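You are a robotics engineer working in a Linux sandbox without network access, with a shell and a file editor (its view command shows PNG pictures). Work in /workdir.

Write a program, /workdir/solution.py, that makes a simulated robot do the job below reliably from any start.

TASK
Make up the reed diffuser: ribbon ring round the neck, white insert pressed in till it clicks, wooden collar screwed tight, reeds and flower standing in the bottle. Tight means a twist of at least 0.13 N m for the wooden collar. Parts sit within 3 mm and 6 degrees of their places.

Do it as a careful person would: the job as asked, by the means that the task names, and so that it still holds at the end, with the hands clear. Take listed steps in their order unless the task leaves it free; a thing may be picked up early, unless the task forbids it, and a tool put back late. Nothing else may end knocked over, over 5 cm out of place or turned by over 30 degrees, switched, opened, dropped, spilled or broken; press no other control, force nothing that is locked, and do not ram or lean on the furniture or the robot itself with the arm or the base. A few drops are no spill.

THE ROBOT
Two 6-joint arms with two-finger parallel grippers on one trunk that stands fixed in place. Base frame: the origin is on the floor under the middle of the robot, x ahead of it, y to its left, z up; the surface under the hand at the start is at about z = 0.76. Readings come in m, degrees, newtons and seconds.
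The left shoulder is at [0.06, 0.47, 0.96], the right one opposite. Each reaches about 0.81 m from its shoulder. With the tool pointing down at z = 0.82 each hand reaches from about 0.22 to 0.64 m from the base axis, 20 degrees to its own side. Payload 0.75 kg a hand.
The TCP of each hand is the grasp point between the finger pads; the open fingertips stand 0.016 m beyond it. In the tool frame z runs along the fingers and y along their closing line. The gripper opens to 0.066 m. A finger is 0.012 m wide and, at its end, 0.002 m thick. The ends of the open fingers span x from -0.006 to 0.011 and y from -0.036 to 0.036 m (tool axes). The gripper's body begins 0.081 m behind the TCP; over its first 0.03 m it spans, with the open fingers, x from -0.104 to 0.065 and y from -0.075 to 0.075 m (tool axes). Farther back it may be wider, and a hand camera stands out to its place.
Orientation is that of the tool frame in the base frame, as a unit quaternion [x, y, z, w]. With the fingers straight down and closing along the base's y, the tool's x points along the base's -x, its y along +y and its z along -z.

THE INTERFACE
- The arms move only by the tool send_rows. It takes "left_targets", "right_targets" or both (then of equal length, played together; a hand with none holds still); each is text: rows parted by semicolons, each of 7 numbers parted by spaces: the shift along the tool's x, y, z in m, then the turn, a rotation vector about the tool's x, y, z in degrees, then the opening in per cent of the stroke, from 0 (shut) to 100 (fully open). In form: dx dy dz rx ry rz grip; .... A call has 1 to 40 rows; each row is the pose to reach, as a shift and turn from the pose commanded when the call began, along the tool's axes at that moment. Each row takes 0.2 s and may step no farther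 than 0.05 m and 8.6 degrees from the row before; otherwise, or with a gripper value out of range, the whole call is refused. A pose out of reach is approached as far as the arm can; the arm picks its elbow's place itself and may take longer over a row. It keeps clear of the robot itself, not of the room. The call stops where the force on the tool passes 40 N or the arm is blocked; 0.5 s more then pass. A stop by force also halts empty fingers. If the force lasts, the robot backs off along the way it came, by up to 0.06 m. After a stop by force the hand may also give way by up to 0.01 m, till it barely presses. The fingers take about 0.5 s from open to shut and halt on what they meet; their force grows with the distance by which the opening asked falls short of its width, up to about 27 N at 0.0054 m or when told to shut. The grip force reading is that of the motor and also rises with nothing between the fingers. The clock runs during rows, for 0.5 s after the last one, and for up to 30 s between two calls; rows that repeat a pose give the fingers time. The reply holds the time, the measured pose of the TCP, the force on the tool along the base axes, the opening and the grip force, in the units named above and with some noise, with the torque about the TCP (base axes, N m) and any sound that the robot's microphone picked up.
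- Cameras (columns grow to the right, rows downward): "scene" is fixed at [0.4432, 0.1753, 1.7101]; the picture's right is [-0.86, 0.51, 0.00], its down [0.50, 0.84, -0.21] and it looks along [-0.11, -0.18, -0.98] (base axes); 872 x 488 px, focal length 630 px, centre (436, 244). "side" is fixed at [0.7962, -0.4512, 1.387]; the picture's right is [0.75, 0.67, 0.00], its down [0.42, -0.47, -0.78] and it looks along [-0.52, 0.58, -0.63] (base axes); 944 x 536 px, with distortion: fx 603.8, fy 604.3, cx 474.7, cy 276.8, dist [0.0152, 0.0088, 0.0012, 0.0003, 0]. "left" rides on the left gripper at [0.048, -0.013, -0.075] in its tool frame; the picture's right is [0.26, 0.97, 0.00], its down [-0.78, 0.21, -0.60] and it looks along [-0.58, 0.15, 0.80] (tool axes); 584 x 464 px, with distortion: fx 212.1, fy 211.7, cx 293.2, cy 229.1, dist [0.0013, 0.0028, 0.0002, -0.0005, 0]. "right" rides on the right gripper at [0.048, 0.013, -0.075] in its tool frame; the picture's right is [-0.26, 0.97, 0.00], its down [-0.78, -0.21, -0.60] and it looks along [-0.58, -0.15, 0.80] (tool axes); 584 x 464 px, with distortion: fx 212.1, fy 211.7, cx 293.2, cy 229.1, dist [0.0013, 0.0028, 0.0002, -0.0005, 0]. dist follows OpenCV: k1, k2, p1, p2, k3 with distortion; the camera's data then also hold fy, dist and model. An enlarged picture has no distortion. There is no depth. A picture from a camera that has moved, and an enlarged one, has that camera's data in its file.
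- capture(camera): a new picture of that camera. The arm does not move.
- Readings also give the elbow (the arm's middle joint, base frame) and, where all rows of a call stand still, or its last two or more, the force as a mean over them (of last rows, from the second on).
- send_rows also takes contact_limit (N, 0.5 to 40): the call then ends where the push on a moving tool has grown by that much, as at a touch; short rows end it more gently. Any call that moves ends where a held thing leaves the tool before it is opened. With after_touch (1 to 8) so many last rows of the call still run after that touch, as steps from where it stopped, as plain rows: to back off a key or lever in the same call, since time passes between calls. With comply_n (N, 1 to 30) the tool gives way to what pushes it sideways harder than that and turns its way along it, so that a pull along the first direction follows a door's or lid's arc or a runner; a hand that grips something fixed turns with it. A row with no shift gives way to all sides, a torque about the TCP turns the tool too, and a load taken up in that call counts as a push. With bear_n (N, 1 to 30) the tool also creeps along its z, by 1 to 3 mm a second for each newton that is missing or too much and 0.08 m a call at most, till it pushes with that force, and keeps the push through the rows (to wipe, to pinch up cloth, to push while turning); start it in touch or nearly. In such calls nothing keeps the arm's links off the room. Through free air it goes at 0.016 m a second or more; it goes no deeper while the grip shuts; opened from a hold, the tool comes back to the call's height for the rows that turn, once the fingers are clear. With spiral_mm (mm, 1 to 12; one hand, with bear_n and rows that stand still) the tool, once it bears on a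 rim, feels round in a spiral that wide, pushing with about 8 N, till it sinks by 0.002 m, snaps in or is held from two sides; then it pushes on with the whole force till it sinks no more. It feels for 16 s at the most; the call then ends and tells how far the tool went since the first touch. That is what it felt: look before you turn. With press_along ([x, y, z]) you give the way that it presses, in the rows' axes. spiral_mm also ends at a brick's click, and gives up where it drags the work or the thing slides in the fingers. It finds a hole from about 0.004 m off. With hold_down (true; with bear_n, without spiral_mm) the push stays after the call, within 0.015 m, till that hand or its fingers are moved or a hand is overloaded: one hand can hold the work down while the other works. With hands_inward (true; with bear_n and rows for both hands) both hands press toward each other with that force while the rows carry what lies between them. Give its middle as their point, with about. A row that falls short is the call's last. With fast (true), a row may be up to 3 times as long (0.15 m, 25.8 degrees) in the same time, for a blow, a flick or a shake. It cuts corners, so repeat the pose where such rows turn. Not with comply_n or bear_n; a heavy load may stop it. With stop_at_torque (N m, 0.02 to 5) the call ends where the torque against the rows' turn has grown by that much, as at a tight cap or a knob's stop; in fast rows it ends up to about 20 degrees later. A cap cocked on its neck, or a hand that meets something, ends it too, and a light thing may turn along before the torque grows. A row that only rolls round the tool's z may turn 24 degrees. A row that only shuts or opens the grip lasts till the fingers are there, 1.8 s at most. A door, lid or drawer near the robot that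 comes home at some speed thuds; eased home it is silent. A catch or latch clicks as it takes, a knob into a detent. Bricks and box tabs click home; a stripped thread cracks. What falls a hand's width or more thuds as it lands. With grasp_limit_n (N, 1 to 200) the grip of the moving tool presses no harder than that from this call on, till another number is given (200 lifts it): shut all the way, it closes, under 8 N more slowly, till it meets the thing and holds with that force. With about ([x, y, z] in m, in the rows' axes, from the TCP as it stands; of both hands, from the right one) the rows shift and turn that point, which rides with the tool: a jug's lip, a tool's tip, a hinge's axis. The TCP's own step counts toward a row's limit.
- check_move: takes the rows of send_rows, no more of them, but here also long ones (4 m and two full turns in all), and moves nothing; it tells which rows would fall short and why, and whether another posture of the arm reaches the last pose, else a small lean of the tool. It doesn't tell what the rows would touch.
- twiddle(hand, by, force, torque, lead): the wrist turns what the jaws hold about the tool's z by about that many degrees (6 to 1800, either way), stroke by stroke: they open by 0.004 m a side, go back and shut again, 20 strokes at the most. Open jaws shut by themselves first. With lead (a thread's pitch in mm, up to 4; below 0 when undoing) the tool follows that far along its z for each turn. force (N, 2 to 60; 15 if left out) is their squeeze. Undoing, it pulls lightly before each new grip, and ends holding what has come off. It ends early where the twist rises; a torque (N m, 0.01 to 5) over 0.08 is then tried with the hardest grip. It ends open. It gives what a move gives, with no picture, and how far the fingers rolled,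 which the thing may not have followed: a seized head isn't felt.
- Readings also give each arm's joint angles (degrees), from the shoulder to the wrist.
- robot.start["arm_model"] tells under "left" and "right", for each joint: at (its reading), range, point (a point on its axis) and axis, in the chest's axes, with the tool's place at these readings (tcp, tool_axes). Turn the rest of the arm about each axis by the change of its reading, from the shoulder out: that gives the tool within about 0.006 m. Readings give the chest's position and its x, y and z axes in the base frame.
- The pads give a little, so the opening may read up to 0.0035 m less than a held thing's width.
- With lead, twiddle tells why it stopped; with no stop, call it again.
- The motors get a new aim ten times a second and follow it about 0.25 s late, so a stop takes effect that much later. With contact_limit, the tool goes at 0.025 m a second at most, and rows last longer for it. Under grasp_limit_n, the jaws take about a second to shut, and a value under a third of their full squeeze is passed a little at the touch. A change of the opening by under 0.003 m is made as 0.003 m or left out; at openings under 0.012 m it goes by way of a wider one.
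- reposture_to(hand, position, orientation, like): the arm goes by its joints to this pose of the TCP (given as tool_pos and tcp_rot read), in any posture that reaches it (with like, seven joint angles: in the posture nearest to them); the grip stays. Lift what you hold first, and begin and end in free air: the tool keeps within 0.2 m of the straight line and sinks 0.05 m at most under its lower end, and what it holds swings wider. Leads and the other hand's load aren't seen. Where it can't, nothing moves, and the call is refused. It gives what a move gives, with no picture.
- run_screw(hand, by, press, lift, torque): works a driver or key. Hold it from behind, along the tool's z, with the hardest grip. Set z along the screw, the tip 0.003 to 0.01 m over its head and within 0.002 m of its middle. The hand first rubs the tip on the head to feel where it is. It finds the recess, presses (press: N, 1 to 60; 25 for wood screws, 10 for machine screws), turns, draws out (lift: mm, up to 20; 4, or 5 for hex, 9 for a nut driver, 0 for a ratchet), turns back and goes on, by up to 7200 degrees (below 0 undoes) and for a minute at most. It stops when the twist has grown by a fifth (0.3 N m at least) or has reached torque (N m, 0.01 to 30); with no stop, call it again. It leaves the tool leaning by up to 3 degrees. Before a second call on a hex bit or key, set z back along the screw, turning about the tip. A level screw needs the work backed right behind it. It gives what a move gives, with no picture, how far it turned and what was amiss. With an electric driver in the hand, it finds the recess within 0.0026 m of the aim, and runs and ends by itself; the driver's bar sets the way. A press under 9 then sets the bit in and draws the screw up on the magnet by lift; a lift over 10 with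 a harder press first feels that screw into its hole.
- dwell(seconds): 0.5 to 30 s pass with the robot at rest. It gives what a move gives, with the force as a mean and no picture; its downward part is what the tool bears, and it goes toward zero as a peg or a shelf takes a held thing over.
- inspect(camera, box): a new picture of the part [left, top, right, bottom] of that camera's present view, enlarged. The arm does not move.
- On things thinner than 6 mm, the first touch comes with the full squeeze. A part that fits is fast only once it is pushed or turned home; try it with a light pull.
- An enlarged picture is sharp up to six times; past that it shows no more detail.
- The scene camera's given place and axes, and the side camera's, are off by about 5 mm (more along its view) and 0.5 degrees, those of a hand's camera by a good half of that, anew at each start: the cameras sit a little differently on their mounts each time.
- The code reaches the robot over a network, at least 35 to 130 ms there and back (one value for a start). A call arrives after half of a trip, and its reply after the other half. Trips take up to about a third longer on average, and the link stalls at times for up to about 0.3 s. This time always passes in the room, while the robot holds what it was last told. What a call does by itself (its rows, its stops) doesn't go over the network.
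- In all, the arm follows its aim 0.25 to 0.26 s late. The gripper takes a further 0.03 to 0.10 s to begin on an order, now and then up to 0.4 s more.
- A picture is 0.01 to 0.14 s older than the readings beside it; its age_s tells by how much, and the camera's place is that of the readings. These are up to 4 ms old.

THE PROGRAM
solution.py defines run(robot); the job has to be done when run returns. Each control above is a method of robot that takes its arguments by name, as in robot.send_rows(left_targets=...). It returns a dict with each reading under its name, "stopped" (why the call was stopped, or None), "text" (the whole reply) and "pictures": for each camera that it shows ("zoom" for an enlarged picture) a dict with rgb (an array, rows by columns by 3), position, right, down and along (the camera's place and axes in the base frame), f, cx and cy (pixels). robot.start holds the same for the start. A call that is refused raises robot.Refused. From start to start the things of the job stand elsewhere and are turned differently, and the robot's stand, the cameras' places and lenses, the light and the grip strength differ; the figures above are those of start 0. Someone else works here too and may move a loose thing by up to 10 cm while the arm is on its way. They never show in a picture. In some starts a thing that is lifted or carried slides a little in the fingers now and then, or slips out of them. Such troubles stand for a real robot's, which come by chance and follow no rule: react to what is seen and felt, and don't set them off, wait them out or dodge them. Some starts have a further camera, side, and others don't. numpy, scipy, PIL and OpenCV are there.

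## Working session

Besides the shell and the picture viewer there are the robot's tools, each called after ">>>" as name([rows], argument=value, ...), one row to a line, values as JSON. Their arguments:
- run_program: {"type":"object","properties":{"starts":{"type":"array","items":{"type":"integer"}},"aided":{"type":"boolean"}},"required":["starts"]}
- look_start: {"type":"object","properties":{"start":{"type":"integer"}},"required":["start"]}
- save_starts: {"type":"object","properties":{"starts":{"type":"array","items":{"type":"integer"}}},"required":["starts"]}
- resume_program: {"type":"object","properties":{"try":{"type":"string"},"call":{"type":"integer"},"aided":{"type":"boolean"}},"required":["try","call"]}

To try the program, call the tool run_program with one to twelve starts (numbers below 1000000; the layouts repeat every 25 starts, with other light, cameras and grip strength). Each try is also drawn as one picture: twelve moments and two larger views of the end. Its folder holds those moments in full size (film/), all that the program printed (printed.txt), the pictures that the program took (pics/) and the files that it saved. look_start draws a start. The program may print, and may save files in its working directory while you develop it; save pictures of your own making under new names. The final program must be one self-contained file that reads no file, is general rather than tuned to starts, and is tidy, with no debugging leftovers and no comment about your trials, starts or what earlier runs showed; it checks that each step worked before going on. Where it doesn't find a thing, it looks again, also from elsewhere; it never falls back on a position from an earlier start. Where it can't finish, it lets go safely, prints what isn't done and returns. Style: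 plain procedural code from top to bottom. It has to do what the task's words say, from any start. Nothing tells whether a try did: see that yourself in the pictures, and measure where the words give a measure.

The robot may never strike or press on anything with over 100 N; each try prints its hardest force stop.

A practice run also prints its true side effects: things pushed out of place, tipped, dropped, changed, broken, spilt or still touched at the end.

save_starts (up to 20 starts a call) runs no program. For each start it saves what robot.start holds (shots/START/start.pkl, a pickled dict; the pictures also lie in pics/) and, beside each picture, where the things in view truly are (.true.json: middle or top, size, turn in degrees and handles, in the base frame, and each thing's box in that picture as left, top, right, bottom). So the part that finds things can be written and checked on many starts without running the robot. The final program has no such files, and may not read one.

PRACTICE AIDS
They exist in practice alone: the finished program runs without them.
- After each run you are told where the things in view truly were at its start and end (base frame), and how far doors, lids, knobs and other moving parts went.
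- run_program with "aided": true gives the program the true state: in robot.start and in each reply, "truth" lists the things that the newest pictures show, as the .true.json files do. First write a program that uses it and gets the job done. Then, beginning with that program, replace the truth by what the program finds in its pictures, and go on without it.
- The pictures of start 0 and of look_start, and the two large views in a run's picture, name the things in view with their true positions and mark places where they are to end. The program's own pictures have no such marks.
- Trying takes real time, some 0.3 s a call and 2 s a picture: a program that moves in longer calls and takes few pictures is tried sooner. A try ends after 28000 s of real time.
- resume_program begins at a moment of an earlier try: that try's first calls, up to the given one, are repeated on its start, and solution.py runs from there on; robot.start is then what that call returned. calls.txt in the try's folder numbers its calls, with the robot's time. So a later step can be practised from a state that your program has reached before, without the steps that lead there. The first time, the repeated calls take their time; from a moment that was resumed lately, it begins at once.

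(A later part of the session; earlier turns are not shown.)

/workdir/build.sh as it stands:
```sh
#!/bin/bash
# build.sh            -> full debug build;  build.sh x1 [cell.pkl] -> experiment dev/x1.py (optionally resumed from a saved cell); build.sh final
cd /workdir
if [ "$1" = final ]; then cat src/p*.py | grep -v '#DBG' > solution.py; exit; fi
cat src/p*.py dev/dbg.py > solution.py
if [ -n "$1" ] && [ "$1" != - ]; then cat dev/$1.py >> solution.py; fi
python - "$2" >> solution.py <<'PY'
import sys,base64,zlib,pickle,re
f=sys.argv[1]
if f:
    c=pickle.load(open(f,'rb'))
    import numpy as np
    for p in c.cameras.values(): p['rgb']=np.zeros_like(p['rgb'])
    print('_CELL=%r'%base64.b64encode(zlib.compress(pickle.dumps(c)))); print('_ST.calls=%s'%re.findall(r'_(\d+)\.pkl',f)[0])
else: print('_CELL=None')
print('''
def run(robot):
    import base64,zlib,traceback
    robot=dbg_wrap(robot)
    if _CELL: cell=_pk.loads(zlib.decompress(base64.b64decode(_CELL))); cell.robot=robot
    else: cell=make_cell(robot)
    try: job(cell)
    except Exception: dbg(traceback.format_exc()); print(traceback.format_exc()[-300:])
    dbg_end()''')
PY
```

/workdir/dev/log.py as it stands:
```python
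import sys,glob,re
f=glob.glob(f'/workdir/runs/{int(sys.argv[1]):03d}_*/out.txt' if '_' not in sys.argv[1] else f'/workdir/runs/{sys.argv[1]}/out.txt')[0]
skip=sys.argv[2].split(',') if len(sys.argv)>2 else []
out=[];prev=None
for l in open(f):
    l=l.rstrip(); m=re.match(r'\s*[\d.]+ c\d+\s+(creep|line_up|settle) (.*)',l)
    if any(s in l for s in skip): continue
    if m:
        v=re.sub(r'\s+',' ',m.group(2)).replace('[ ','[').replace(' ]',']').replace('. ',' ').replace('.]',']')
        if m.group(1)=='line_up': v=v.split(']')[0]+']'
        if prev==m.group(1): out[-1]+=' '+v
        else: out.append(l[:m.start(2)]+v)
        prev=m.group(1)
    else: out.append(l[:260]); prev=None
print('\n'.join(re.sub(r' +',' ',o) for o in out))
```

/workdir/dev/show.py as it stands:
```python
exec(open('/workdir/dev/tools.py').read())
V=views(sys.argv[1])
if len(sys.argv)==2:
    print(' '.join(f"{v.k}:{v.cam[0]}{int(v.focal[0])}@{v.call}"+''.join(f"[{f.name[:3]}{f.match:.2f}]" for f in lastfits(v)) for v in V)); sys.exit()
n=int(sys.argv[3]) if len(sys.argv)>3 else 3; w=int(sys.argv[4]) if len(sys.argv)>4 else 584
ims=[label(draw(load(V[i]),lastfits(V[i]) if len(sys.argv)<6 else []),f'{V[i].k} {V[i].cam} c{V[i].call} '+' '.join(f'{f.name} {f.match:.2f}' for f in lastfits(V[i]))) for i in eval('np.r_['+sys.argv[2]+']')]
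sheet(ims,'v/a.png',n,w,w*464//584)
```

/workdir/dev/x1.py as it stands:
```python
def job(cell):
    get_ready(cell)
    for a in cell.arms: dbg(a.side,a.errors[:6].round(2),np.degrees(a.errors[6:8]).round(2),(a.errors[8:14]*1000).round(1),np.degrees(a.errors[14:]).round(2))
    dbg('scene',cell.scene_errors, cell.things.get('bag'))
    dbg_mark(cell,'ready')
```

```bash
    return Record(arm=arm, point=point, axes=axes[best], joints=joints[best], score=score[best])


def waist_bearings(arm, place):
    """Bearings of the tool at which its fingers close about the way that the waist moves them."""
    return heading(place - arm.shoulder) + np.array([-24, -12, 0, 12, 24, 156, 204])


def plan_carry(cell, thing, goal, arms=None):
    """The best hand and lean to take a part and to hold it over a goal; None if no hand can do both."""
    name, grasp, plans = thing.name, GRASP[thing.name], []
    hand, but = hand_beads(min(grasp.width + 0.022, STROKE)), (name,) + bottle_parts(cell) * bool(goal[2] > TABLE + 0.05)
    for lean in (0, 10, 20, 30, 40, 50):
        axes, point = tool_axes(BEARINGS, lean), grip_point(name, lean)
        beside_bow = np.abs(axes[:, :, 1] @ thing.axes[:, 1]) < 0.55 if name == "ring" else True
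        for arm in arms or cell.arms:
            plan = best_pose(cell, arm, point, thing.place + grasp.height * Z, axes, hand,
                             but if thing.place[2] > TABLE + 0.05 else (name,), beside_bow)
            if plan.score > 0:
                there = tool_axes(waist_bearings(arm, goal), lean) if name == "insert" and len(but) > 1 else axes
                plan.score = min(plan.score, best_pose(cell, arm, point, goal + grasp.height * Z, there, hand, but).score)
                plan.score -= 0.008 * lean
                plans.append(plan)
        if any(plan.score > 1.6 for plan in plans):
            break
    return max((plan for plan in plans if plan.score > 0), key=lambda plan: plan.score, default=None)


def go_over(cell, arm, joints, height):
    """Bring a hand to stand some height over a posture, with the other arm out of the way."""
    park(cell, other_arm(cell, arm))
    travel(cell, arm, raised(arm, joints, height))


def look_at_part(cell, arm, name, within):
    """Measure a part on the table with a hand's camera, and check that it is within a distance of its mapped place."""
    thing = cell.things[name]
    top = STACK[name][-1][2] * Z
    for spare, radius in ((0.04, 0.012), (0.5, 0.12)):
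        view = look(cell, arm, thing.place + [0 * top, top], spare)
        found = locate(cell, view, name, thing.place, radius)
        if found:
            set_thing(cell, on_table(view, found))
            dbg("   seen", name, np.round((cell.things[name].place - thing.place)[:2] * 1000, 1), round(found.match, 2))  #DBG
            if norm(cell.things[name].place - thing.place) < within:
                return
            break
    raise RuntimeError(f"the {name} isn't where it was")


def holding(arm):
    if arm.load.name in BARE:
        return 0.0003 < arm.opening < 0.006
    return -0.006 < arm.opening - GRASP[arm.load.name].width < 0.004


def close_on(cell, name, plan):
    """Come down on a part that the hand is lined up with, and grasp it."""
    arm, grasp, thing = plan.arm, GRASP[name], cell.things[name]
    if lower(cell, arm, plan.point, along(thing, grasp.height)[2], 0.0012) > 0.004:
        raise RuntimeError(f"the hand doesn't get down to the {name}")
    dbg("   at grasp", (point_now(arm, plan.point) - along(thing, grasp.height)) * 1000)  #DBG
    set_grip(cell, arm, 0, grasp.force)
    hold(arm, cell.things.pop(name))
    arm.load.place[1] -= along(arm.load, grasp.height)[1]
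    dbg("   opening", arm.opening)  #DBG
    if not holding(arm):
        raise RuntimeError(f"the hand missed the {name}")


def take(cell, name, plan):
    """Grasp a part that stands on the table, and lift it."""
    arm, grasp = plan.arm, GRASP[name]
    dbg("take", name, arm.side, np.round(plan.joints), round(angle_between(plan.axes[:, 2], -Z)), round(plan.score, 2))  #DBG
    set_grip(cell, arm, grasp.width + 0.022)
    go_over(cell, arm, plan.joints, 0.06)
    look_at_part(cell, arm, name, 0.01)
    line_up(cell, arm, plan.point, along(cell.things[name], grasp.height), plan.axes, 0.003)
    lower(cell, arm, plan.point, TABLE + grasp.height + 0.03, 0.004)
    look_at_part(cell, arm, name, 0.005)
    line_up(cell, arm, plan.point, along(cell.things[name], grasp.height), plan.axes, 0.0012)
    close_on(cell, name, plan)
    lift(cell, arm, 0.025 if name == "bottle" else 0.05)


def upright(arm, bearings=BEARINGS):
    """The ways to turn a tool so that its load stands upright."""
    return turn(2, bearings) @ turn(1, 180) @ swing(arm.load.axes[:, 2], -Z)


def release(cell, arm, width):
    set_grip(cell, arm, width)
    thing, arm.load = carried(arm), None
    set_thing(cell, thing)


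def free_spots(cell, thing):
    """Places on bare cloth with room round them for a thing, nearest first."""
    grid = table_grid((0.19, -0.31), (0.63, 0.31))
    own = norm(grid[..., :2] - thing.place[:2]) < (0.05 if thing.name in cell.things else 0)
    bare = band(np.maximum(level_masks(look(cell), grid, TABLE).cloth, own), 0, 0.042)
    spots = grid[::13, ::13][bare[::13, ::13] > 0.9] + TABLE * Z
    others = thing_beads([other for key, other in cell.things.items() if key != thing.name])
    spots = spots[(norm(spots[:, None, :2] - others[:, :2]) - others[:, 3]).min(axis=1) > 0.045]
    return spots[np.argsort(norm(spots - thing.place))]


def plan_set_down(cell, arm, place):
    hand = hand_beads(min(GRASP[arm.load.name].width + 0.022, STROKE))
    return best_pose(cell, arm, arm.load.place, place, upright(arm), hand)


def set_down(cell, arm, place):
    """Stand the part in a hand on the table."""
    name, plan = arm.load.name, plan_set_down(cell, arm, place)
    if plan.score < 0:
        raise RuntimeError(f"the hand can't put the {name} down")
    travel(cell, arm, raised(arm, plan.joints, 0.03), margin=0.015, pace=0.5 if name == "bottle" else 1.0)
    line_up(cell, arm, arm.load.place, place, plan.axes, 0.004, skew=1.0)
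    lower(cell, arm, arm.load.place, TABLE - 0.002)
    release(cell, arm, GRASP[name].width + 0.022)
    set_thing(cell, Record(name=name, place=place, axes=turn(2, heading(cell.things[name].axes[:, 0]))))
    lift(cell, arm, 0.05)
    look_at_part(cell, arm, name, 0.015)


def fetch(cell, name):
    """Get a part into a hand that can hold it over the bottle, by way of the other hand if need be."""
    for arm in cell.arms:
        if arm.load and arm.load.name == name:
            return arm
    thing, mouth = cell.things[name], along(cell.things["bottle"], MOUTH)
    plan = plan_carry(cell, thing, mouth)
    if plan is None or plan.score < 1:
        for arm in cell.arms:
            park(cell, arm)
        for place in free_spots(cell, thing):
            onward = plan_carry(cell, Record(name=name, place=place, axes=thing.axes), mouth)
            first = onward and onward.score > 1.5 and plan_carry(cell, thing, place)
            if first and first.score > (plan.score + 0.1 if plan else 0):
                take(cell, name, first)
                measure_load(cell, first.arm)
                set_down(cell, first.arm, place)
                plan = plan_carry(cell, cell.things[name], mouth)
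                break
    if plan is None:
        raise RuntimeError(f"no hand can bring the {name} to the bottle")
    take(cell, name, plan)
    return plan.arm


def fit_swung(cell, view, thing, pivot, axis, screens=()):
    """Fit a part that may have swung about an axis through a pivot."""
    edges_of, best = shaded_outline if thing.name == "insert" else outline, None
    for degrees in (0, 12, -12, 24, -24, 36, -36):
        swung = spin(np.radians(degrees) * axis)
        found = Record(name=thing.name, place=pivot + swung @ (thing.place - pivot), axes=swung @ thing.axes)
        for reach, lean in ((0.004, 8.0), (0.001, 4.0)):
            found = refit(cell, view, found, screens, reach=reach, slack=(0.004,) * 3, lean=lean, edges_of=edges_of)
        if best is None or found.match > best.match + 0.03:
            best = found
        if best.match > 0.8:
            break
    dbg("   swung", thing.name, round(best.match, 2), np.round((best.place - thing.place) * 1000, 1), np.round(best.axes[:2, 2] * 57.3, 1))  #DBG
    dbg_compare(best)  #DBG
    return best


def measure_load(cell, arm):
    """See how a hand holds its part, which may have slid or swung between the fingers."""
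    thing, grasp = carried(arm), GRASP[arm.load.name]
    pinch = along(thing, grasp.height)
    found = fit_swung(cell, look(cell, arm, pinch, 0.012 + 0.5 * grasp.width), thing, pinch, tool_pose(arm)[1][:, 1])
    if not holding(arm) or not found.good:
        raise RuntimeError(f"the {thing.name} has slipped in the fingers")
    hold(arm, found)


def measure_bottle(cell, arm):
    """Measure the bottle closely, from a hand that is over it. Gives the place of its mouth."""
    bottle = cell.things["bottle"]
    view = look(cell, arm, bottle.place + [0.06 * Z, (MOUTH + 0.01) * Z], 0.03)
    screens = others_than(cell, "bottle")
    found = refit(cell, view, bottle, screens, reach=0.002, slack=(0.002, 0.002, 0.001), lean=0.3, edges_of=rim_outline)
    if found.count:
        found = refit(cell, view, found, screens, reach=0.0007, slack=(0.002,) * 3, lean=0.3, edges_of=rim_outline)
    dbg("   bottle", round(found.match, 2))  #DBG
    dbg_compare(found)  #DBG
    if not found.good:
        raise RuntimeError("the bottle isn't where it was")
    return along(found, MOUTH)


def measure_on_neck(cell, arm, name):
    """The pose of a part that has been put on the bottle, as the hand over it sees it."""
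    guess = Record(name=name, place=along(cell.things["bottle"], SEAT[name]), axes=np.eye(3))
    middle = along(guess, STACK[name][-1][2] / 2)
    neck = [Record(name="neck", place=cell.things["bottle"].place, axes=np.eye(3))] * (name == "ring")
    return fit_swung(cell, look(cell, arm, middle, 0.035), guess, middle, tool_pose(arm)[1][:, 1], neck)


def check_on_neck(cell, arm, name, off, tilt):
    """Check that a part sits on the bottle within a distance and an angle, and count it as fitted."""
    cell.things.pop(name, None)
    found = measure_on_neck(cell, arm, name)
    dbg_true(name, "bottle")  #DBG
    if not found.good or norm(found.place - along(cell.things["bottle"], SEAT[name])) > off \
            or angle_between(found.axes[:, 2], Z) > tilt:
        raise RuntimeError(f"the {name} doesn't sit right on the bottle")
    cell.fitted.append(name)
    set_thing(cell, cell.things["bottle"])


def slip_over_neck(cell, name, height):
    """Fetch the ring or the collar, lower it over the bottle's neck to a height, and let go."""
    arm = fetch(cell, name)
    plan = best_pose(cell, arm, arm.load.place, along(cell.things["bottle"], MOUTH), upright(arm), hand_beads(STROKE), bottle_parts(cell))
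    if plan.score < 0:
        raise RuntimeError(f"the hand can't hold the {name} over the bottle")
    go_over(cell, arm, plan.joints, 0.055)
    look_at_part(cell, arm, "bottle", 0.015)
    for above, tolerance in ((0.025, 0.002), (0.008, 0.001), (None, 0.0006)):
        mouth = measure_bottle(cell, arm)
        if above:
            measure_load(cell, arm)
        axes = swing(plan.axes @ arm.load.axes[:, 2], Z) @ plan.axes
        line_up(cell, arm, arm.load.place, mouth - 0.004 * Z, axes, tolerance)
        if above:
            lower(cell, arm, arm.load.place, mouth[2] + above, 0.003)
    short = lower(cell, arm, arm.load.place, mouth[2] - MOUTH + height)
    dbg("   short", round(short * 1000, 1))  #DBG
    if short > 0.005:
        raise RuntimeError(f"the {name} doesn't go over the neck")
    release(cell, arm, GRASP[name].width + 0.02)
    lift(cell, arm, 0.06)
    look_at_part(cell, arm, "bottle", 0.015)
    return arm


def put_ring(cell):
    check_on_neck(cell, slip_over_neck(cell, "ring", SHOULDER + 0.001), "ring", 0.004, 6)
E
cat > src/p7_insert.py <<'E'


# ---------------------------------------------------------------- the insert

# The plug has 0.2 mm of play in the bore, less than the arm can aim. Tilted, its low edge goes in first and finds the wall.
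TILT, PLUG = 16.0, 0.01003


def low_edge(arm, axes):
    """The point of the tool at the lowest edge of the tilted plug, and the level direction in which that edge lies."""
    up = axes @ arm.load.axes[:, 2]
    return arm.load.place + PLUG * unit(up * up[2] - Z) @ axes, unit(up * [1, 1, 0])


def plan_tilt(cell, arm):
    """How to hold the insert over the bottle, tilted along the fingers' closing line."""
    mouth = along(cell.things["bottle"], MOUTH)
    level = upright(arm, waist_bearings(arm, mouth))
    tilts = spin(np.radians(TILT) * np.vstack([sign * unit(np.cross(Z, level[..., 1])) for sign in (1, -1)]))
    plan = best_pose(cell, arm, arm.load.place, mouth, tilts @ np.vstack([level, level]), hand_beads(0.04), bottle_parts(cell))
    if plan.score < 0:
        raise RuntimeError("the hand can't hold the insert over the bottle")
    plan.up = plan.axes @ arm.load.axes[:, 2]
    return plan


def aim_at_bore(cell, arm, plan):
    """Bring the plug's low edge just over the inside of the rim. Gives the place of the bottle's mouth."""
    for above, tolerance in ((0.026, 0.002), (0.003, 0.001)):
        mouth = measure_bottle(cell, arm)
        measure_load(cell, arm)
        axes = swing(plan.axes @ arm.load.axes[:, 2], plan.up) @ plan.axes
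        edge, low = low_edge(arm, axes)
        line_up(cell, arm, edge, mouth + 0.008 * low, axes, tolerance)
        lower(cell, arm, edge, mouth[2] + above, 0.002)
    return mouth


def tipped(bottle, shift):
    """The bottle, tipped over the edge of its foot so that its mouth has moved by shift."""
    rotation, pivot = spin(np.cross(Z, shift) / MOUTH), bottle.place + STACK["bottle"][0][0] * unit(shift)
    return Record(name="bottle", place=pivot + rotation @ (bottle.place - pivot), axes=rotation @ bottle.axes)


def follows(cell, arm, mouth, shift):
    """Whether the bottle's mouth has come along by a shift, rather than stayed."""
    bottle = Record(name="bottle", place=mouth - MOUTH * Z, axes=np.eye(3))
    view = look(cell, arm, mouth - [0.05 * Z, 0 * Z], 0.035)
    fits = [refit(cell, view, guess, others_than(cell, "bottle"), reach=0.0015, slack=(0.001,) * 3, lean=1.0, edges_of=rim_outline)
            for guess in (bottle, tipped(bottle, shift))]
    moved = (along(max(fits, key=lambda found: found.count), MOUTH) - mouth) @ unit(shift)
    dbg("   follows", np.round([f.match for f in fits], 2), round(moved * 1000, 1), round(norm(shift) * 1000, 1))  #DBG
    return moved > max(norm(shift) - 0.0025, 0.002)


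def hook_into_bore(cell, arm, mouth, depth):
    """Dip the plug's low edge into the bore and draw it sideways. Gives whether that draws the bottle along."""
    edge, low = low_edge(arm, tool_pose(arm)[1])
    dbg_where(cell, arm, "aimed", edge, low, mouth)  #DBG
    sink(cell, arm, edge, mouth[2] - depth)
    dbg_where(cell, arm, "dip", edge, low, mouth)  #DBG
    swivel(cell, arm, edge, mouth + 0.018 * low - point_now(arm, edge))
    dbg_where(cell, arm, "swept", edge, low, mouth)  #DBG
    return follows(cell, arm, mouth, ((point_now(arm, edge) - mouth) @ low - PLUG) * low)


def right_in_bore(cell, arm, mouth):
    """Turn the hooked insert upright, which sinks it into the bore, and let the bottle back onto its foot."""
    edge, low = low_edge(arm, tool_pose(arm)[1])
    sink(cell, arm, edge, point_now(arm, edge)[2] - 0.001)
    for _ in range(5):
        wrist_turn(cell, arm, edge, np.radians(2) * np.cross(low, Z), 0.5 * (mouth + 0.0165 * low - point_now(arm, edge)))
    dbg_where(cell, arm, "turned", edge, low, mouth)  #DBG
    sink(cell, arm, edge, mouth[2] - 0.0045)
    swivel(cell, arm, edge, mouth + 0.010 * low - point_now(arm, edge))
    dbg_where(cell, arm, "back", edge, low, mouth)  #DBG


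def put_insert(cell):
    arm = fetch(cell, "insert")
    plan = plan_tilt(cell, arm)
    go_over(cell, arm, plan.joints, 0.055)
    for depth in (0.002, 0.003, 0.004):
        look_at_part(cell, arm, "bottle", 0.015)
        mouth = aim_at_bore(cell, arm, plan)
        if hook_into_bore(cell, arm, mouth, depth):
            break
        lift(cell, arm, 0.045)
    else:
        raise RuntimeError("the insert doesn't find the bore")
    right_in_bore(cell, arm, mouth)
    release(cell, arm, arm.opening + 0.006)
    lift(cell, arm, 0.03)
    set_grip(cell, arm, 0.05)
    look_at_part(cell, arm, "bottle", 0.015)
    check_on_neck(cell, arm, "insert", 0.004, 4)


def press_insert(cell):
    """Press the insert home with both fingertips on its rim, harder and harder, until it clicks."""
    tip, top = FINGERTIP * Z, along(cell.things["insert"], STACK["insert"][-1][2])
    plan = max((best_pose(cell, arm, tip, top, tool_axes(BEARINGS, 0), hand_beads(0.017), bottle_parts(cell)) for arm in cell.arms),
               key=lambda plan: plan.score)
    arm = plan.arm
    if plan.score < 0:
        raise RuntimeError("no hand can press on the insert")
    set_grip(cell, arm, 0.05)
    go_over(cell, arm, plan.joints, 0.045)
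    look_at_part(cell, arm, "bottle", 0.015)
    for above, tolerance in ((0.02, 0.002), (0.004, 0.001)):
        found = measure_on_neck(cell, arm, "insert")
        if not found.good:
            raise RuntimeError("the insert doesn't show in the bottle")
        top = along(found, STACK["insert"][-1][2])
        line_up(cell, arm, tip, top, plan.axes, tolerance)
        lower(cell, arm, tip, top[2] + above, 0.003)
    set_grip(cell, arm, 0.017)
    goal, start, clicked = landing(arm, exact_joints(arm), tip, top[2] - 0.005), arm.aim, False
    for _ in range(30):
        reply = send(cell, arm, list(line(arm.aim, arm.aim + 0.7 * (goal - exact_joints(arm)), 3)[1:]))
        clicked = "snap" in reply["text"] or "click" in reply["text"]
        if clicked or reply["stopped"] or abs(arm.force[2]) > 34 or point_now(arm, tip)[2] < top[2] - 0.0045:
            break
    dbg("   pressed", clicked, arm.force, np.round((point_now(arm, tip) - top) * 1000, 1), np.round(arm.aim - start, 1))  #DBG
    send(cell, arm, list(line(arm.aim, start + RAISE, 9)[1:]))
    lift(cell, arm, 0.04)
    if not clicked:
        raise RuntimeError("the insert hasn't clicked")
E
cat > src/p8_collar.py <<'E'


# ---------------------------------------------------------------- the collar

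HOLD_POINT, SCREW_HEIGHT = 0.005 * Z, 0.126
# Side grasps on the bottle's body, with the camera below the fingers: the tool's lean, and the height of the grasp.
HOLDS = [(70, 0.081), (65, 0.070), (60, 0.058), (55, 0.046)]


def hold_plans(cell, arm, place):
    """The ways in which an arm can come down beside a bottle that stands at a place and hold it, best first."""
    lean, height, bearing = np.array([grasp + (bearing,) for grasp in HOLDS for bearing in np.arange(0, 360, 6)]).T
    axes, hand = tool_axes(bearing, lean, 180), hand_beads(STROKE)
    joints = joints_for(arm, place + height[:, None] * Z - axes @ HOLD_POINT, axes)
    avoid = obstacles(cell, arm, bottle_parts(cell), other=False)
    bottle = placed(np.vstack([SHAPES["bottle"], beads(line(0.1 * Z, 0.122 * Z, 3), 0.021)]), place, np.eye(3))
    merit = np.minimum(range_left(joints) / 6, 1)
    for rise in (0, 3, 6, 9):
        able = merit > 0
        room, own = [clearance(arm, joints[able] + rise * RAISE, hand, shape, table=False) for shape in (avoid, bottle)]
        merit[able] = np.min([merit[able], (room - 0.004) / 0.016, (own - 0.001) / 0.004], axis=0)
    return [Record(arm=arm, axes=axes[k], height=height[k], joints=joints[k], merit=merit[k])
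            for k in np.argsort(0.1 * np.nan_to_num(awkwardness(joints)) - merit) if merit[k] > 0]


def plan_screwing(cell, place):
    """How one hand can turn the collar of a bottle at a place while the other holds it; None if they can't."""
    hand, best = hand_beads(0.049), None
    for arm in cell.arms:
        axes = tool_axes(BEARINGS, 0)
        joints, merit = merits(cell, arm, 0 * Z, place + SCREW_HEIGHT * Z, axes, hand, bottle_parts(cell))
        order = np.argsort(joints[:, 5] * arm.mirror[5])
        joints, merit, axes = joints[order], merit[order], axes[order]
        for holder in hold_plans(cell, other_arm(cell, arm), place)[:24] if merit.max() > 0 else ():
            centres, radii = arm_beads(holder.arm, holder.joints[None], hand_beads(0.047))
            both = np.minimum(merit, (clearance(arm, joints, hand, np.c_[centres[0], radii], table=False) - 0.002) / 0.005)
            for steps in (4, 6, 8):
                windows = np.lib.stride_tricks.sliding_window_view(both, steps + 1).min(axis=1)
                k = np.argmax(windows)
                score = min(windows[k], holder.merit)
                if score > 0 and (best is None or score + 0.02 * steps > best.score):
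                    best = Record(arm=arm, holder=holder, joints=joints[k], axes=axes[k], stroke=15 * steps, score=score + 0.02 * steps)
    return best


def place_bottle(cell):
    """Move the bottle by its neck, if it stands where one hand can't hold it while the other turns the collar."""
    bottle = cell.things["bottle"]
    here = plan_screwing(cell, bottle.place)
    dbg("place", here and round(here.score, 2))  #DBG
    if here and here.score > 0.5:
        return
    options = []
    for place in free_spots(cell, bottle):
        there = plan_screwing(cell, place)
        carry = there and there.score > (here.score + 0.15 if here else 0) and plan_carry(cell, bottle, place)
        if carry and low_way_is_clear(cell, carry, place):
            options.append((min(there.score, 0.9) + min(carry.score, 1.5) - 2 * norm(place - bottle.place), len(options), carry, place))
            if len(options) >= 8:
                break
    if options:
        _, _, carry, place = max(options)
        dbg("   moving the bottle", np.round(place - bottle.place, 3))  #DBG
        take(cell, "bottle", carry)
        set_down(cell, carry.arm, place)
        dbg_true("bottle")  #DBG
    elif here is None:
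        raise RuntimeError("there is no place to hold the bottle")


def low_way_is_clear(cell, carry, place):
    """Whether the bottle can be carried straight to a place, just above the table."""
    shift = place - cell.things["bottle"].place
    way = placed(SHAPES["bottle"], cell.things["bottle"].place + 0.03 * Z, np.eye(3))[None] + line(0 * shift, shift, 12)[3:, None] @ np.eye(3, 4)
    way, avoid = way.reshape(-1, 1, 4), obstacles(cell, carry.arm, ("bottle",), other=False)
    return np.min(norm(way[..., :3] - avoid[:, :3]) - way[..., 3] - avoid[:, 3]) > 0.012


def put_collar(cell):
    check_on_neck(cell, slip_over_neck(cell, "collar", 0.1085), "collar", 0.007, 6)


def hold_bottle(cell, holder):
    """Come down beside the bottle and take hold of its body."""
    arm, bottle = holder.arm, cell.things["bottle"]
    set_grip(cell, arm, STROKE)
    go_over(cell, arm, holder.joints, 0.165 - holder.height)
    found = cell.things["collar"]
    view = look(cell, arm, along(found, 0.012), 0.05)
    for reach in (0.008, 0.002):
        found = refit(cell, view, found, reach=reach, slack=(0.006,) * 3, lean=1.0)
    dbg("   side view", round(found.match, 2), np.round((found.place - cell.things["collar"].place) * 1000, 1))  #DBG
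    if found.match < 0.45 or norm((found.place - bottle.place)[:2]) > 0.012:
        raise RuntimeError("the bottle isn't where it was")
    place = np.r_[found.place[:2], TABLE + holder.height]
    line_up(cell, arm, HOLD_POINT, place, holder.axes, 0.003, skew=0.8)
    if lower(cell, arm, HOLD_POINT, place[2], 0.003) > 0.008:
        raise RuntimeError("the hand doesn't get down to the bottle")
    set_grip(cell, arm, 0)
    dbg("   hold", arm.opening, np.round((point_now(arm, HOLD_POINT) - place) * 1000, 1), round(tool_pose(arm)[1][2, 1] * 57.3, 1))  #DBG
    if not 0.042 < arm.opening < 0.051:
        raise RuntimeError("the hand missed the bottle")


def roll(cell, arm, degrees, step=15):
    """Turn the tool about its z with the last joint alone. Gives the twist against that, in N m."""
    goal = arm.aim + np.eye(6)[5] * degrees * arm.mirror[5]
    reply = send(cell, arm, list(line(arm.aim, goal, int(abs(degrees) / step + 1.99))[1:]))
    if reply["stopped"]:
        raise RuntimeError(f"the {arm.side} hand was {reply['stopped']}")
    return reply[arm.side + "_wrist_torque"][2]


def turn_till_tight(cell, arm, stroke_angle):
    """Turn the collar stroke by stroke, in smaller steps once the twist rises, till it is well over the twist asked for."""
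    total, firm = 0, 0
    while total < 1100:
        set_grip(cell, arm, 0)
        if abs(arm.opening - GRASP["collar"].width + 0.001) > 0.004:
            raise RuntimeError("the hand missed the collar")
        turned, twist = 0, 0.0
        log = []  #DBG
        while turned < stroke_angle:
            step = 3 if twist > 0.1 or firm else 10
            twist = roll(cell, arm, step)
            turned, firm = turned + step, firm + step if twist > 0.19 else max(firm - step, 0)
            log.append(round(twist * 100))  #DBG
            if twist > 0.26 or firm >= 24:
                dbg("   tight", total + turned, log)  #DBG
                roll(cell, arm, -1.5)
                return
        total += turned
        dbg("   stroke", total, log, arm.opening, np.round(tool_pose(arm)[0] * 1000, 1))  #DBG
        set_grip(cell, arm, 0.049)
        roll(cell, arm, -turned, 22)
    raise RuntimeError("the collar doesn't get tight")


def screw_collar(cell):
    """Hold the bottle with one hand and screw the collar tight with the other."""
    plan = plan_screwing(cell, cell.things["bottle"].place)
    if plan is None:
        raise RuntimeError("the hands can't both get at the bottle")
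    arm, holder = plan.arm, plan.holder.arm
    dbg("screw", arm.side, np.round(plan.joints), plan.stroke, round(plan.score, 2), plan.holder.height, np.round(plan.holder.joints))  #DBG
    hold_bottle(cell, plan.holder)
    set_grip(cell, arm, 0.054)
    travel(cell, arm, raised(arm, plan.joints, 0.05), margin=0.015)
    base = along(cell.things["bottle"], SEAT["collar"])
    view = look(cell, arm, base + 0.012 * Z, 0.05)
    guesses = spot(view, "collar", table_grid(base[:2] - 0.06, base[:2] + 0.06), base[2])
    found = guesses and refit(cell, view, guesses[0], reach=0.003, slack=(0.004, 0.004, 0.002), lean=2.0)
    if not found or not found.good or norm(found.place - base) > 0.015:
        raise RuntimeError("the collar doesn't show on the bottle")
    dbg_compare(found)  #DBG
    line_up(cell, arm, 0 * Z, np.r_[found.place[:2], TABLE + SCREW_HEIGHT], plan.axes, 0.001, skew=1.0)
    if lower(cell, arm, 0 * Z, TABLE + SCREW_HEIGHT) > 0.005:
        raise RuntimeError("the hand doesn't get down to the collar")
    turn_till_tight(cell, arm, plan.stroke)
    set_grip(cell, arm, 0.052)
    lift(cell, arm, 0.05)
    park(cell, arm)
    set_grip(cell, holder, STROKE)
    lift(cell, holder, 0.165 - plan.holder.height)
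    park(cell, holder)
    dbg_true("collar", "bottle")  #DBG
E
rm src/p7_hold.py src/p8_insert.py
python - <<'E'
exec(open('/workdir/dev/ed.py').read())
sub('p4','''    "block": box''','''    "neck": beads(line(0.095 * Z, 0.112 * Z, 4), 0.0135),
    "block": box''')
sub('dev/tools.py',"else: set_thing(cell,Record(name=k,place=np.r_[c[:2],TABLE],axes=turn(2,t['yaw'])))","else: set_thing(cell,Record(name=k,place=np.r_[c[:2],TABLE],axes=turn(2,t['yaw']),full=[0,1,2]))")
E
cat > dev/x30.py <<'E'
def job(cell):
    steps=[get_ready,place_bottle,put_ring,put_insert,press_insert,put_collar,screw_collar]
    for k,step in enumerate(steps):
        if k<getattr(cell,'stage',0): continue
        dbg('STEP',step.__name__)
        try: step(cell)
        except RuntimeError as e:
            dbg('ERR',e); print(step.__name__,e); look(cell); dbg_true('ring','insert','collar','bottle'); return
        cell.stage=k+1; dbg_mark(cell,'s%d'%(k+1))
    print('ok',_ST.t,_ST.calls)
E
cat > dev/t7.py <<'E'
exec(open('/workdir/dev/tools.py').read())
import time,multiprocessing as mp
def one(s):
    cell=truth_cell(s); t=time.time(); b=cell.things['bottle'].place; p=plan_screwing(cell,b); t=time.time()-t
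    o=f'{s} {b[:2].round(2)} {t:.1f}s screw '+(f'{p.arm.side} {p.score:.2f} {p.stroke} h{p.holder.height}' if p else 'None')
    for n in('ring','insert','collar'):
        c=plan_carry(cell,cell.things[n],b+MOUTH*Z); o+=f' | {n} '+(f'{c.arm.side[0]} {c.score:.2f} L{angle_between(c.axes[:,2],-Z):.0f}' if c else 'None')
    return o
print('\n'.join(mp.Pool(2).map(one,range(20))))
E
OMP_NUM_THREADS=1 python dev/t7.py
```

```text
0 [0.44 0.08] 0.1s screw left 0.88 60 h0.081 | ring r 1.66 L30 | insert l 2.00 L0 | collar l 1.66 L0
1 [ 0.37 -0.04] 0.1s screw right 0.96 60 h0.081 | ring r 1.97 L0 | insert r 1.76 L20 | collar l 1.92 L10
2 [0.44 0.08] 0.1s screw left 0.92 60 h0.081 | ring l 2.00 L0 | insert r 1.37 L30 | collar l 1.94 L0
3 [0.41 0.05] 0.1s screw left 1.08 60 h0.07 | ring r 1.76 L20 | insert l 2.00 L0 | collar r 1.53 L30
4 [0.49 0.09] 0.1s screw left 0.88 60 h0.081 | ring l 1.98 L0 | insert l 2.00 L0 | collar l 1.75 L30
5 [0.39 0.06] 0.1s screw left 1.01 60 h0.081 | ring r 1.77 L20 | insert r 1.84 L20 | collar l 1.98 L0
6 [0.38 0.12] 0.1s screw left 1.08 60 h0.07 | ring l 2.00 L0 | insert l 1.91 L10 | collar l 1.67 L0
7 [ 0.44 -0.08] 0.1s screw right 0.98 60 h0.081 | ring l 1.66 L30 | insert r 1.74 L0 | collar l 1.66 L30
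8 [0.28 0.02] 0.1s screw right 0.51 60 h0.058 | ring l 1.99 L0 | insert r 2.00 L0 | collar l 2.00 L0
9 [0.32 0.11] 0.0s screw left 0.77 60 h0.081 | ring None | insert l 1.84 L10 | collar l 1.89 L0
10 [ 0.48 -0.01] 0.0s screw None | ring l 1.78 L20 | insert l 1.76 L20 | collar l 1.81 L20
11 [0.44 0.06] 0.0s screw None | ring l 1.97 L0 | insert l 1.99 L0 | collar l 1.99 L0
12 [0.36 0.03] 0.2s screw right 0.80 60 h0.081 | ring r 1.81 L0 | insert l 1.65 L20 | collar l 1.99 L0
13 [0.36 0.05] 0.1s screw left 0.98 60 h0.081 | ring r 1.54 L10 | insert r 1.48 L40 | collar l 1.96 L0
14 [0.46 0.03] 0.0s screw None | ring l 1.43 L20 | insert l 1.90 L10 | collar r 1.69 L20
15 [0.37 0.12] 0.1s screw left 0.76 60 h0.081 | ring l 1.96 L0 | insert l 1.91 L10 | collar l 1.02 L20
16 [0.32 0.1 ] 0.0s screw left 0.39 60 h0.07 | ring l 1.87 L0 | insert r 1.76 L20 | collar l 1.98 L0
17 [0.27 0.05] 0.2s screw right 0.80 60 h0.081 | ring l 1.98 L0 | insert l 1.48 L10 | collar l 1.95 L0
18 [ 0.54 -0.04] 0.0s screw None | ring l 1.54 L40 | insert r 1.75 L20 | collar l 1.56 L40
19 [ 0.52 -0.04] 0.0s screw None | ring r 1.46 L40 | insert l 1.72 L30 | collar r 1.79 L20
```

```bash
cd /workdir; ./build.sh x30; python -m pyflakes solution.py 2>/dev/null | head; python -c "import ast;ast.parse(open('solution.py').read())"
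```

```text
(no output)
```

>>> run_program(starts=[0,1,2,3], aided=true)

```text
start 0: the program ran to its end; ended at 130 s after 74 calls; force stops 0; side effects: rd ring is still touched; picture: runs/053_start0/film.png
truly, at the start (base frame, m): diffuser bottle middle [0.439, 0.083, 0.819], turned -46.0 degrees; ribbon ring middle [0.516, -0.139, 0.764], turned -17.0 degrees; reed middle [0.389, -0.047, 0.859], turned -90.0 degrees; reed middle [0.389, -0.123, 0.859], turned -90.0 degrees; reed middle [0.441, -0.047, 0.859], turned -90.0 degrees; wood flower middle [0.302, -0.114, 0.765], turned 39.0 degrees; neck insert middle [0.497, 0.21, 0.766], turned -7.0 degrees; wooden collar middle [0.338, 0.009, 0.772], turned 29.0 degrees; reed block middle [0.415, -0.085, 0.777], turned -90.0 degrees; 25 dollar hang tag middle [0.338, 0.287, 0.76], turned 177.0 degrees; 35 dollar hang tag middle [0.395, 0.287, 0.76], turned 180.0 degrees; 50 dollar hang tag middle [0.452, 0.287, 0.76], turned -177.0 degrees; fern gift bow middle [0.703, 0.191, 0.986], turned -88.0 degrees; fern gift bag front handle middle [0.721, 0.195, 1.003], turned -88.0 degrees; fern gift bag back handle middle [0.767, 0.2, 1.009], turned -90.0 degrees; bottle cap middle [0.744, 0.234, 0.914], turned -83.0 degrees
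truly, at the end (base frame, m): diffuser bottle middle [0.439, 0.083, 0.819], turned -46.0 degrees; ribbon ring middle [0.439, 0.084, 0.925], turned -88.0 degrees; reed middle [0.389, -0.047, 0.859], turned -90.0 degrees; reed middle [0.389, -0.123, 0.859], turned -90.0 degrees; reed middle [0.441, -0.047, 0.859], turned -90.0 degrees; wood flower middle [0.302, -0.114, 0.765], turned 39.0 degrees; neck insert middle [0.497, 0.21, 0.766], turned -7.0 degrees; wooden collar middle [0.338, 0.009, 0.772], turned 29.0 degrees; reed block middle [0.415, -0.085, 0.777], turned -90.0 degrees; 50 dollar hang tag middle [0.452, 0.287, 0.76], turned -177.0 degrees; 35 dollar hang tag middle [0.395, 0.287, 0.76], turned 180.0 degrees; 25 dollar hang tag middle [0.338, 0.287, 0.76], turned 177.0 degrees; fern gift bow middle [0.703, 0.191, 0.986], turned -88.0 degrees; packed bath pouf middle [0.696, 0.217, 0.815], turned -86.0 degrees; fern gift bag front handle middle [0.721, 0.195, 1.003], turned -88.0 degrees; clear cap middle [0.75, 0.159, 0.934], turned -85.0 degrees
put_ring the bottle isn't where it was

start 1: the program ran to its end; ended at 95 s after 55 calls; force stops 0; side effects: none; picture: runs/053_start1/film.png
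truly, at the start (base frame, m): diffuser bottle middle [0.372, -0.045, 0.819], turned 15.0 degrees; ribbon ring middle [0.529, -0.132, 0.764], turned 61.0 degrees; reed middle [0.447, 0.021, 0.859], turned -94.0 degrees; reed middle [0.442, -0.054, 0.859], turned -94.0 degrees; reed middle [0.499, 0.017, 0.859], turned -94.0 degrees; wood flower middle [0.514, 0.122, 0.771], turned 81.0 degrees; neck insert middle [0.408, -0.12, 0.766], turned 84.0 degrees; wooden collar middle [0.395, 0.261, 0.772], turned 155.0 degrees; reed block middle [0.471, -0.018, 0.777], turned -94.0 degrees
truly, at the end (base frame, m): diffuser bottle middle [0.372, -0.045, 0.819], turned 15.0 degrees; ribbon ring middle [0.529, -0.132, 0.764], turned 61.0 degrees; reed middle [0.447, 0.021, 0.859], turned -94.0 degrees; reed middle [0.442, -0.054, 0.859], turned -94.0 degrees; reed middle [0.499, 0.017, 0.859], turned -94.0 degrees; wood flower middle [0.514, 0.122, 0.771], turned 81.0 degrees; neck insert middle [0.408, -0.12, 0.766], turned 84.0 degrees; wooden collar middle [0.395, 0.261, 0.772], turned 155.0 degrees; reed block middle [0.471, -0.018, 0.777], turned -94.0 degrees; tape roll middle [0.761, -0.28, 0.769], turned -90.0 degrees; 25 dollar price card middle [0.8, -0.223, 0.761], its own corners [[0.793, -0.173, 0.76], [0.76, -0.255, 0.76], [0.807, -0.274, 0.76], [0.841, -0.192, 0.76]], 100% lying open; 35 dollar price card middle [0.805, -0.228, 0.762], its own corners [[0.793, -0.179, 0.761], [0.769, -0.264, 0.761], [0.818, -0.278, 0.76], [0.842, -0.193, 0.761]], 100% lying open; 50 dollar price card middle [0.81, -0.234, 0.762], its own corners [[0.794, -0.185, 0.762], [0.776, -0.272, 0.761], [0.826, -0.282, 0.76], [0.844, -0.195, 0.761]], 100% lying open; tape backing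 middle [0.674, -0.386, 0.76], its own corners [[0.71, -0.366, 0.76], [0.636, -0.37, 0.76], [0.638, -0.406, 0.76], [0.713, -0.402, 0.76]], 100% lying open; curling ribbon coil middle [0.832, -0.112, 0.772]; curling ribbon middle [0.835, -0.115, 0.763]
put_ring the ring isn't where it was

start 2: the program ran to its end; ended at 127 s after 86 calls; force stops 0; side effects: none; picture: runs/053_start2/film.png
truly, at the start (base frame, m): diffuser bottle middle [0.442, 0.08, 0.819], turned 37.0 degrees; ribbon ring middle [0.345, 0.209, 0.764], turned -168.0 degrees; reed middle [0.308, 0.047, 0.859], turned -89.0 degrees; reed middle [0.31, -0.028, 0.859], turned -89.0 degrees; reed middle [0.36, 0.049, 0.859], turned -89.0 degrees; wood flower middle [0.446, 0.246, 0.771], turned -168.0 degrees; neck insert middle [0.391, -0.13, 0.766], turned 104.0 degrees; wooden collar middle [0.249, 0.109, 0.772], turned 96.0 degrees; reed block middle [0.335, 0.01, 0.777], turned -89.0 degrees; fern gift bow middle [0.603, 0.291, 0.986], turned -88.0 degrees; 35 dollar hang tag middle [0.392, 0.348, 0.76], turned 175.0 degrees; fern gift bag front handle middle [0.621, 0.295, 1.003], turned -88.0 degrees; 50 dollar hang tag middle [0.449, 0.343, 0.76], turned 178.0 degrees; clear cap middle [0.65, 0.259, 0.934], turned -85.0 degrees; 25 dollar hang tag middle [0.238, 0.387, 0.76], turned 177.0 degrees; fern gift bag back handle middle [0.667, 0.3, 1.009], turned -90.0 degrees
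truly, at the end (base frame, m): diffuser bottle middle [0.442, 0.08, 0.819], turned 37.0 degrees; ribbon ring middle [0.441, 0.083, 0.856], turned -156.0 degrees; reed middle [0.308, 0.047, 0.859], turned -89.0 degrees; reed middle [0.31, -0.028, 0.859], turned -89.0 degrees; reed middle [0.36, 0.049, 0.859], turned -89.0 degrees; wood flower middle [0.446, 0.246, 0.771], turned -168.0 degrees; neck insert middle [0.391, -0.13, 0.766], turned 104.0 degrees; wooden collar middle [0.249, 0.109, 0.772], turned 96.0 degrees; reed block middle [0.335, 0.01, 0.777], turned -89.0 degrees; clear cap middle [0.65, 0.259, 0.934], turned -85.0 degrees; fern gift bow middle [0.603, 0.291, 0.986], turned -88.0 degrees; body mist bottle middle [0.65, 0.259, 0.855], turned -85.0 degrees; fern gift bag front handle middle [0.621, 0.295, 1.003], turned -88.0 degrees; peony gift bow middle [0.704, 0.142, 0.791], turned -28.0 degrees; packed bath pouf middle [0.596, 0.317, 0.815], turned -86.0 degrees; fern gift bag middle [0.636, 0.301, 0.861]
put_ring the ring doesn't sit right on the bottle

start 3: the program ran to its end; ended at 111 s after 65 calls; force stops 0; side effects: rd ring is still touched; picture: runs/053_start3/film.png
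truly, at the start (base frame, m): diffuser bottle middle [0.407, 0.048, 0.819], turned 131.0 degrees; ribbon ring middle [0.565, -0.2, 0.764], turned -129.0 degrees; reed middle [0.439, -0.098, 0.859], turned -90.0 degrees; reed middle [0.439, -0.173, 0.859], turned -90.0 degrees; reed middle [0.491, -0.098, 0.859], turned -90.0 degrees; wood flower middle [0.391, -0.219, 0.768], turned 70.0 degrees; neck insert middle [0.518, 0.173, 0.766], turned -140.0 degrees; wooden collar middle [0.58, -0.107, 0.772], turned 11.0 degrees; 25 dollar hang tag middle [0.388, 0.237, 0.76], turned 177.0 degrees; 35 dollar hang tag middle [0.445, 0.237, 0.76], turned 180.0 degrees; reed block middle [0.465, -0.135, 0.777], turned -90.0 degrees; 50 dollar hang tag middle [0.503, 0.237, 0.76], turned -177.0 degrees; fern gift bow middle [0.753, 0.141, 0.986], turned -88.0 degrees
truly, at the end (base frame, m): diffuser bottle middle [0.407, 0.048, 0.819], turned 131.0 degrees; ribbon ring middle [0.565, -0.205, 0.765], turned -127.0 degrees; reed middle [0.439, -0.098, 0.859], turned -90.0 degrees; reed middle [0.439, -0.173, 0.859], turned -90.0 degrees; reed middle [0.491, -0.098, 0.859], turned -90.0 degrees; wood flower middle [0.391, -0.219, 0.768], turned 70.0 degrees; neck insert middle [0.518, 0.173, 0.766], turned -140.0 degrees; wooden collar middle [0.58, -0.107, 0.772], turned 11.0 degrees; reed block middle [0.465, -0.135, 0.777], turned -90.0 degrees; tape roll middle [0.761, -0.38, 0.769], turned -90.0 degrees; 25 dollar price card middle [0.8, -0.324, 0.761], its own corners [[0.793, -0.273, 0.76], [0.76, -0.355, 0.76], [0.807, -0.374, 0.76], [0.84, -0.292, 0.76]], 100% lying open; curling ribbon coil middle [0.832, -0.212, 0.772]; 35 dollar price card middle [0.805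, -0.329, 0.762], its own corners [[0.793, -0.279, 0.761], [0.768, -0.364, 0.761], [0.817, -0.378, 0.76], [0.842, -0.293, 0.761]], 100% lying open; curling ribbon middle [0.835, -0.215, 0.763]; 50 dollar price card middle [0.81, -0.334, 0.762], its own corners [[0.794, -0.285, 0.762], [0.776, -0.372, 0.761], [0.826, -0.382, 0.76], [0.844, -0.295, 0.761]], 100% lying open; tape backing middle [0.674, -0.486, 0.76], its own corners [[0.71, -0.466, 0.76], [0.636, -0.471, 0.76], [0.638, -0.506, 0.76], [0.713, -0.502, 0.76]], 100% lying open
put_ring the hand missed the ring
```

```bash
ls /workdir/runs | tail -4
```

```text
053_start0
053_start1
053_start2
053_start3
```

```bash
cd /workdir; sed -i 's/out.append(l\[:260\])/out.append(l[:200])/' dev/log.py; for s in 0 1 2 3; do echo "== $s"; python dev/log.py 053_start$s travel,MARK,calib,survey,STEP; grep calib runs/053_start$s/out.txt | tail -1; grep survey runs/053_start$s/out.txt | tail -2; done; for s in 0 1 2 3; do python dev/show.py 053_start$s | tr ' ' '\n' | tail -5 | tr '\n' ' '; echo; done
```

```text
== 0
 102.4 c54 place 0.97
 102.4 c54 take ring right [ 20. 49. 84. 68. 50. -118.] 50 1.27
 107.3 c57 seen ring [ 0.2 -0.9] 0.8
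 107.3 c57 line_up [3.6 1.4 -0] [0.4 -1 -0]
 111.7 c62 seen ring [0.5 0. ] 0.71
 111.7 c62 line_up [-1.9 -0.9 -0] [1.8 -0.3 -0] [1.2 -0.3 -0]
 118.1 c68 at grasp [ 1.6531 -0.2365 0.4299]
 120.1 c69 opening 0.0382
 129.2 c73 ERR the bottle isn't where it was
 129.2 c74 TRUE ring [0.442 0.0841 0.9205] yaw -88.0 tilt 3
 129.2 c74 TRUE insert [0.497 0.21 0.7595] yaw -7.0 tilt 0
 129.2 c74 TRUE collar [0.338 0.009 0.76 ] yaw 29.0 tilt 0
 129.2 c74 TRUE bottle [0.439 0.083 0.76 ] yaw -46.0 tilt 0
  78.2 c42    calib n 50 res [0.6 0.9 1.2] err [[0.9, -2.2], [2.7, -1.3], [1.1, -0.8], [1.6, -1.4]]
  83.6 c50    survey flower [ 0.2282 -0.0227  0.7617] 
  95.1 c53    survey ring [ 0.517  -0.1379  0.76  ] 
== 1
 84.9 c50 place 0.98
 84.9 c50 take ring right [36. 61. 43. -1. 77. 64.] 0 1.97
 94.2 c54 ERR the ring isn't where it was
 94.2 c55 TRUE ring [ 0.5264 -0.1305 0.7595] yaw 61.0 tilt 0
 94.2 c55 TRUE insert [ 0.408 -0.12 0.7595] yaw 84.0 tilt 0
 94.2 c55 TRUE collar [0.395 0.261 0.76 ] yaw 155.0 tilt 1
 94.2 c55 TRUE bottle [ 0.372 -0.045 0.76 ] yaw 15.0 tilt 0
  79.7 c42    calib n 47 res [0.6 1.1 2.3] err [[3.5, 4.6], [1.9, 3.6], [-1.5, 3.7], [1.6, 3.6]]
  84.9 c49    survey block [ 0.4727 -0.0139  0.76  ] [1, 2, 3]
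  84.9 c50    survey flower [0.3982 0.1438 0.7619] 
== 2
 89.8 c50 place 1.02
 89.8 c50 take ring left [ 40. 27. 110. 4. 45. -6.] 0 1.99
 98.2 c53 seen ring [ 0.3 -0.4] 0.93
 98.2 c53 line_up [2 -2.6 -0] [-2.4 1.4 -0]
 102.4 c58 seen ring [-0.2 0.2] 0.93
 102.4 c58 line_up [-1.2 1.3 -0] [-0.5 -0.2 -0]
 106.6 c62 at grasp [ 0.5886 -0.669 0.506 ]
 108.6 c63 opening 0.0393
 113.0 c66 seen bottle [0.2 1.1] 0.79
 113.0 c67 bottle 0.78
 113.0 c67 CMP bottle [ 9.6 3.8 -1.8] 0.5 0
 113.0 c68 swung ring 0.89 [ 2.9 -0.7 -3.4] [-4.6 4.4]
 113.0 c68 line_up [-0.5 0.1 -0]
 116.4 c72 bottle 0.81
 116.4 c72 CMP bottle [ 9.6 3.7 -2. ] 0.5 0
 116.4 c73 swung ring 0.86 [-0.2 0.1 0.1] [-2.9 3.3]
 116.4 c73 line_up [0.2 -0.3 -0]
 119.4 c77 bottle 0.76
 119.4 c77 CMP bottle [ 9.6 4. -1.9] 0.5 0
 119.4 c77 line_up [0.2 -0.1 -0]
 123.1 c81 short -0.5
 125.7 c84 seen bottle [0. 0.3] 0.82
 125.7 c85 swung ring 0.72 [ 1.7 -1. -5.2] [11.4 -5.6]
 125.7 c85 TRUE ring [0.4422 0.0803 0.8515] yaw -156.0 tilt 0
 125.7 c85 TRUE bottle [0.442 0.08 0.76 ] yaw 37.0 tilt 0
 125.7 c85 ERR the ring doesn't sit right on the bottle
 125.7 c86 TRUE ring [0.4422 0.0803 0.8515] yaw -156.0 tilt 0
 125.7 c86 TRUE insert [ 0.391 -0.13 0.7595] yaw 104.0 tilt 0
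 125.7 c86 TRUE collar [0.249 0.109 0.76 ] yaw 96.0 tilt 0
 125.7 c86 TRUE bottle [0.442 0.08 0.76 ] yaw 37.0 tilt 0
  84.9 c42    calib n 44 res [0.7 1.3 2. ] err [[8.8, 3.2], [8.9, 2.3], [7.8, 2.0], [8.8, 3.0]]
  89.8 c49    survey block [0.3426 0.0129 0.76  ] [1, 2, 3]
  89.8 c50    survey flower [0.4765 0.1355 0.7622] 
== 3
 88.4 c50 place 1.08
 88.4 c50 take ring right [31. 50. 67. -8. 53. 36.] 10 1.89
 97.8 c53 seen ring [-0.8 -0.9] 0.9
 97.8 c53 line_up [3.1 1.4 -0] [-2.1 -0.5 -0]
 102.6 c58 seen ring [ 0.2 -0.2] 0.83
 102.6 c58 line_up [-2.1 -2 -0] [-1.3 0.6 -0] [0.1 0.3 -0]
 108.5 c63 at grasp [-1.5158 -0.277 -0.5972]
 110.4 c64 opening 0.0469
 110.4 c64 ERR the hand missed the ring
 110.4 c65 TRUE ring [ 0.5674 -0.2068 0.7605] yaw -127.0 tilt 0
 110.4 c65 TRUE insert [0.518 0.173 0.7595] yaw -140.0 tilt 0
 110.4 c65 TRUE collar [ 0.58 -0.107 0.76 ] yaw 11.0 tilt 0
 110.4 c65 TRUE bottle [0.407 0.048 0.76 ] yaw 131.0 tilt 0
  82.7 c42    calib n 42 res [0.6 1.2 3.1] err [[-3.8, -4.7], [-0.2, -2.8], [-2.6, -4.5], [-2.3, -2.3]]
  88.4 c49    survey block [ 0.4617 -0.1386  0.76  ] [1, 2, 3]
  88.4 c50    survey flower [ 0.2788 -0.1784  0.762 ] 
30:r603@57[rin0.80] 31:r544@62[rin0.71] 32:r407@72 33:r212@73[bot0.26] 34:s630@74 
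26:s2310@49[blo0.98][sti0.07][sti0.82][sti0.85][sti0.83] 27:s3013@50[sti0.82] 28:r770@53[rin0.51] 29:r212@54[rin0.57] 30:s670@55 
34:l770@73[rin0.86] 35:l593@77[bot0.76] 36:l572@84[bot0.82] 37:l1040@85[rin0.73] 38:s670@86 
26:s1760@49[blo1.00][sti0.02][sti0.89][sti0.81][sti0.81] 27:s2949@50[sti0.80] 28:r753@53[rin0.90] 29:r661@58[rin0.83] 30:s652@65 
```

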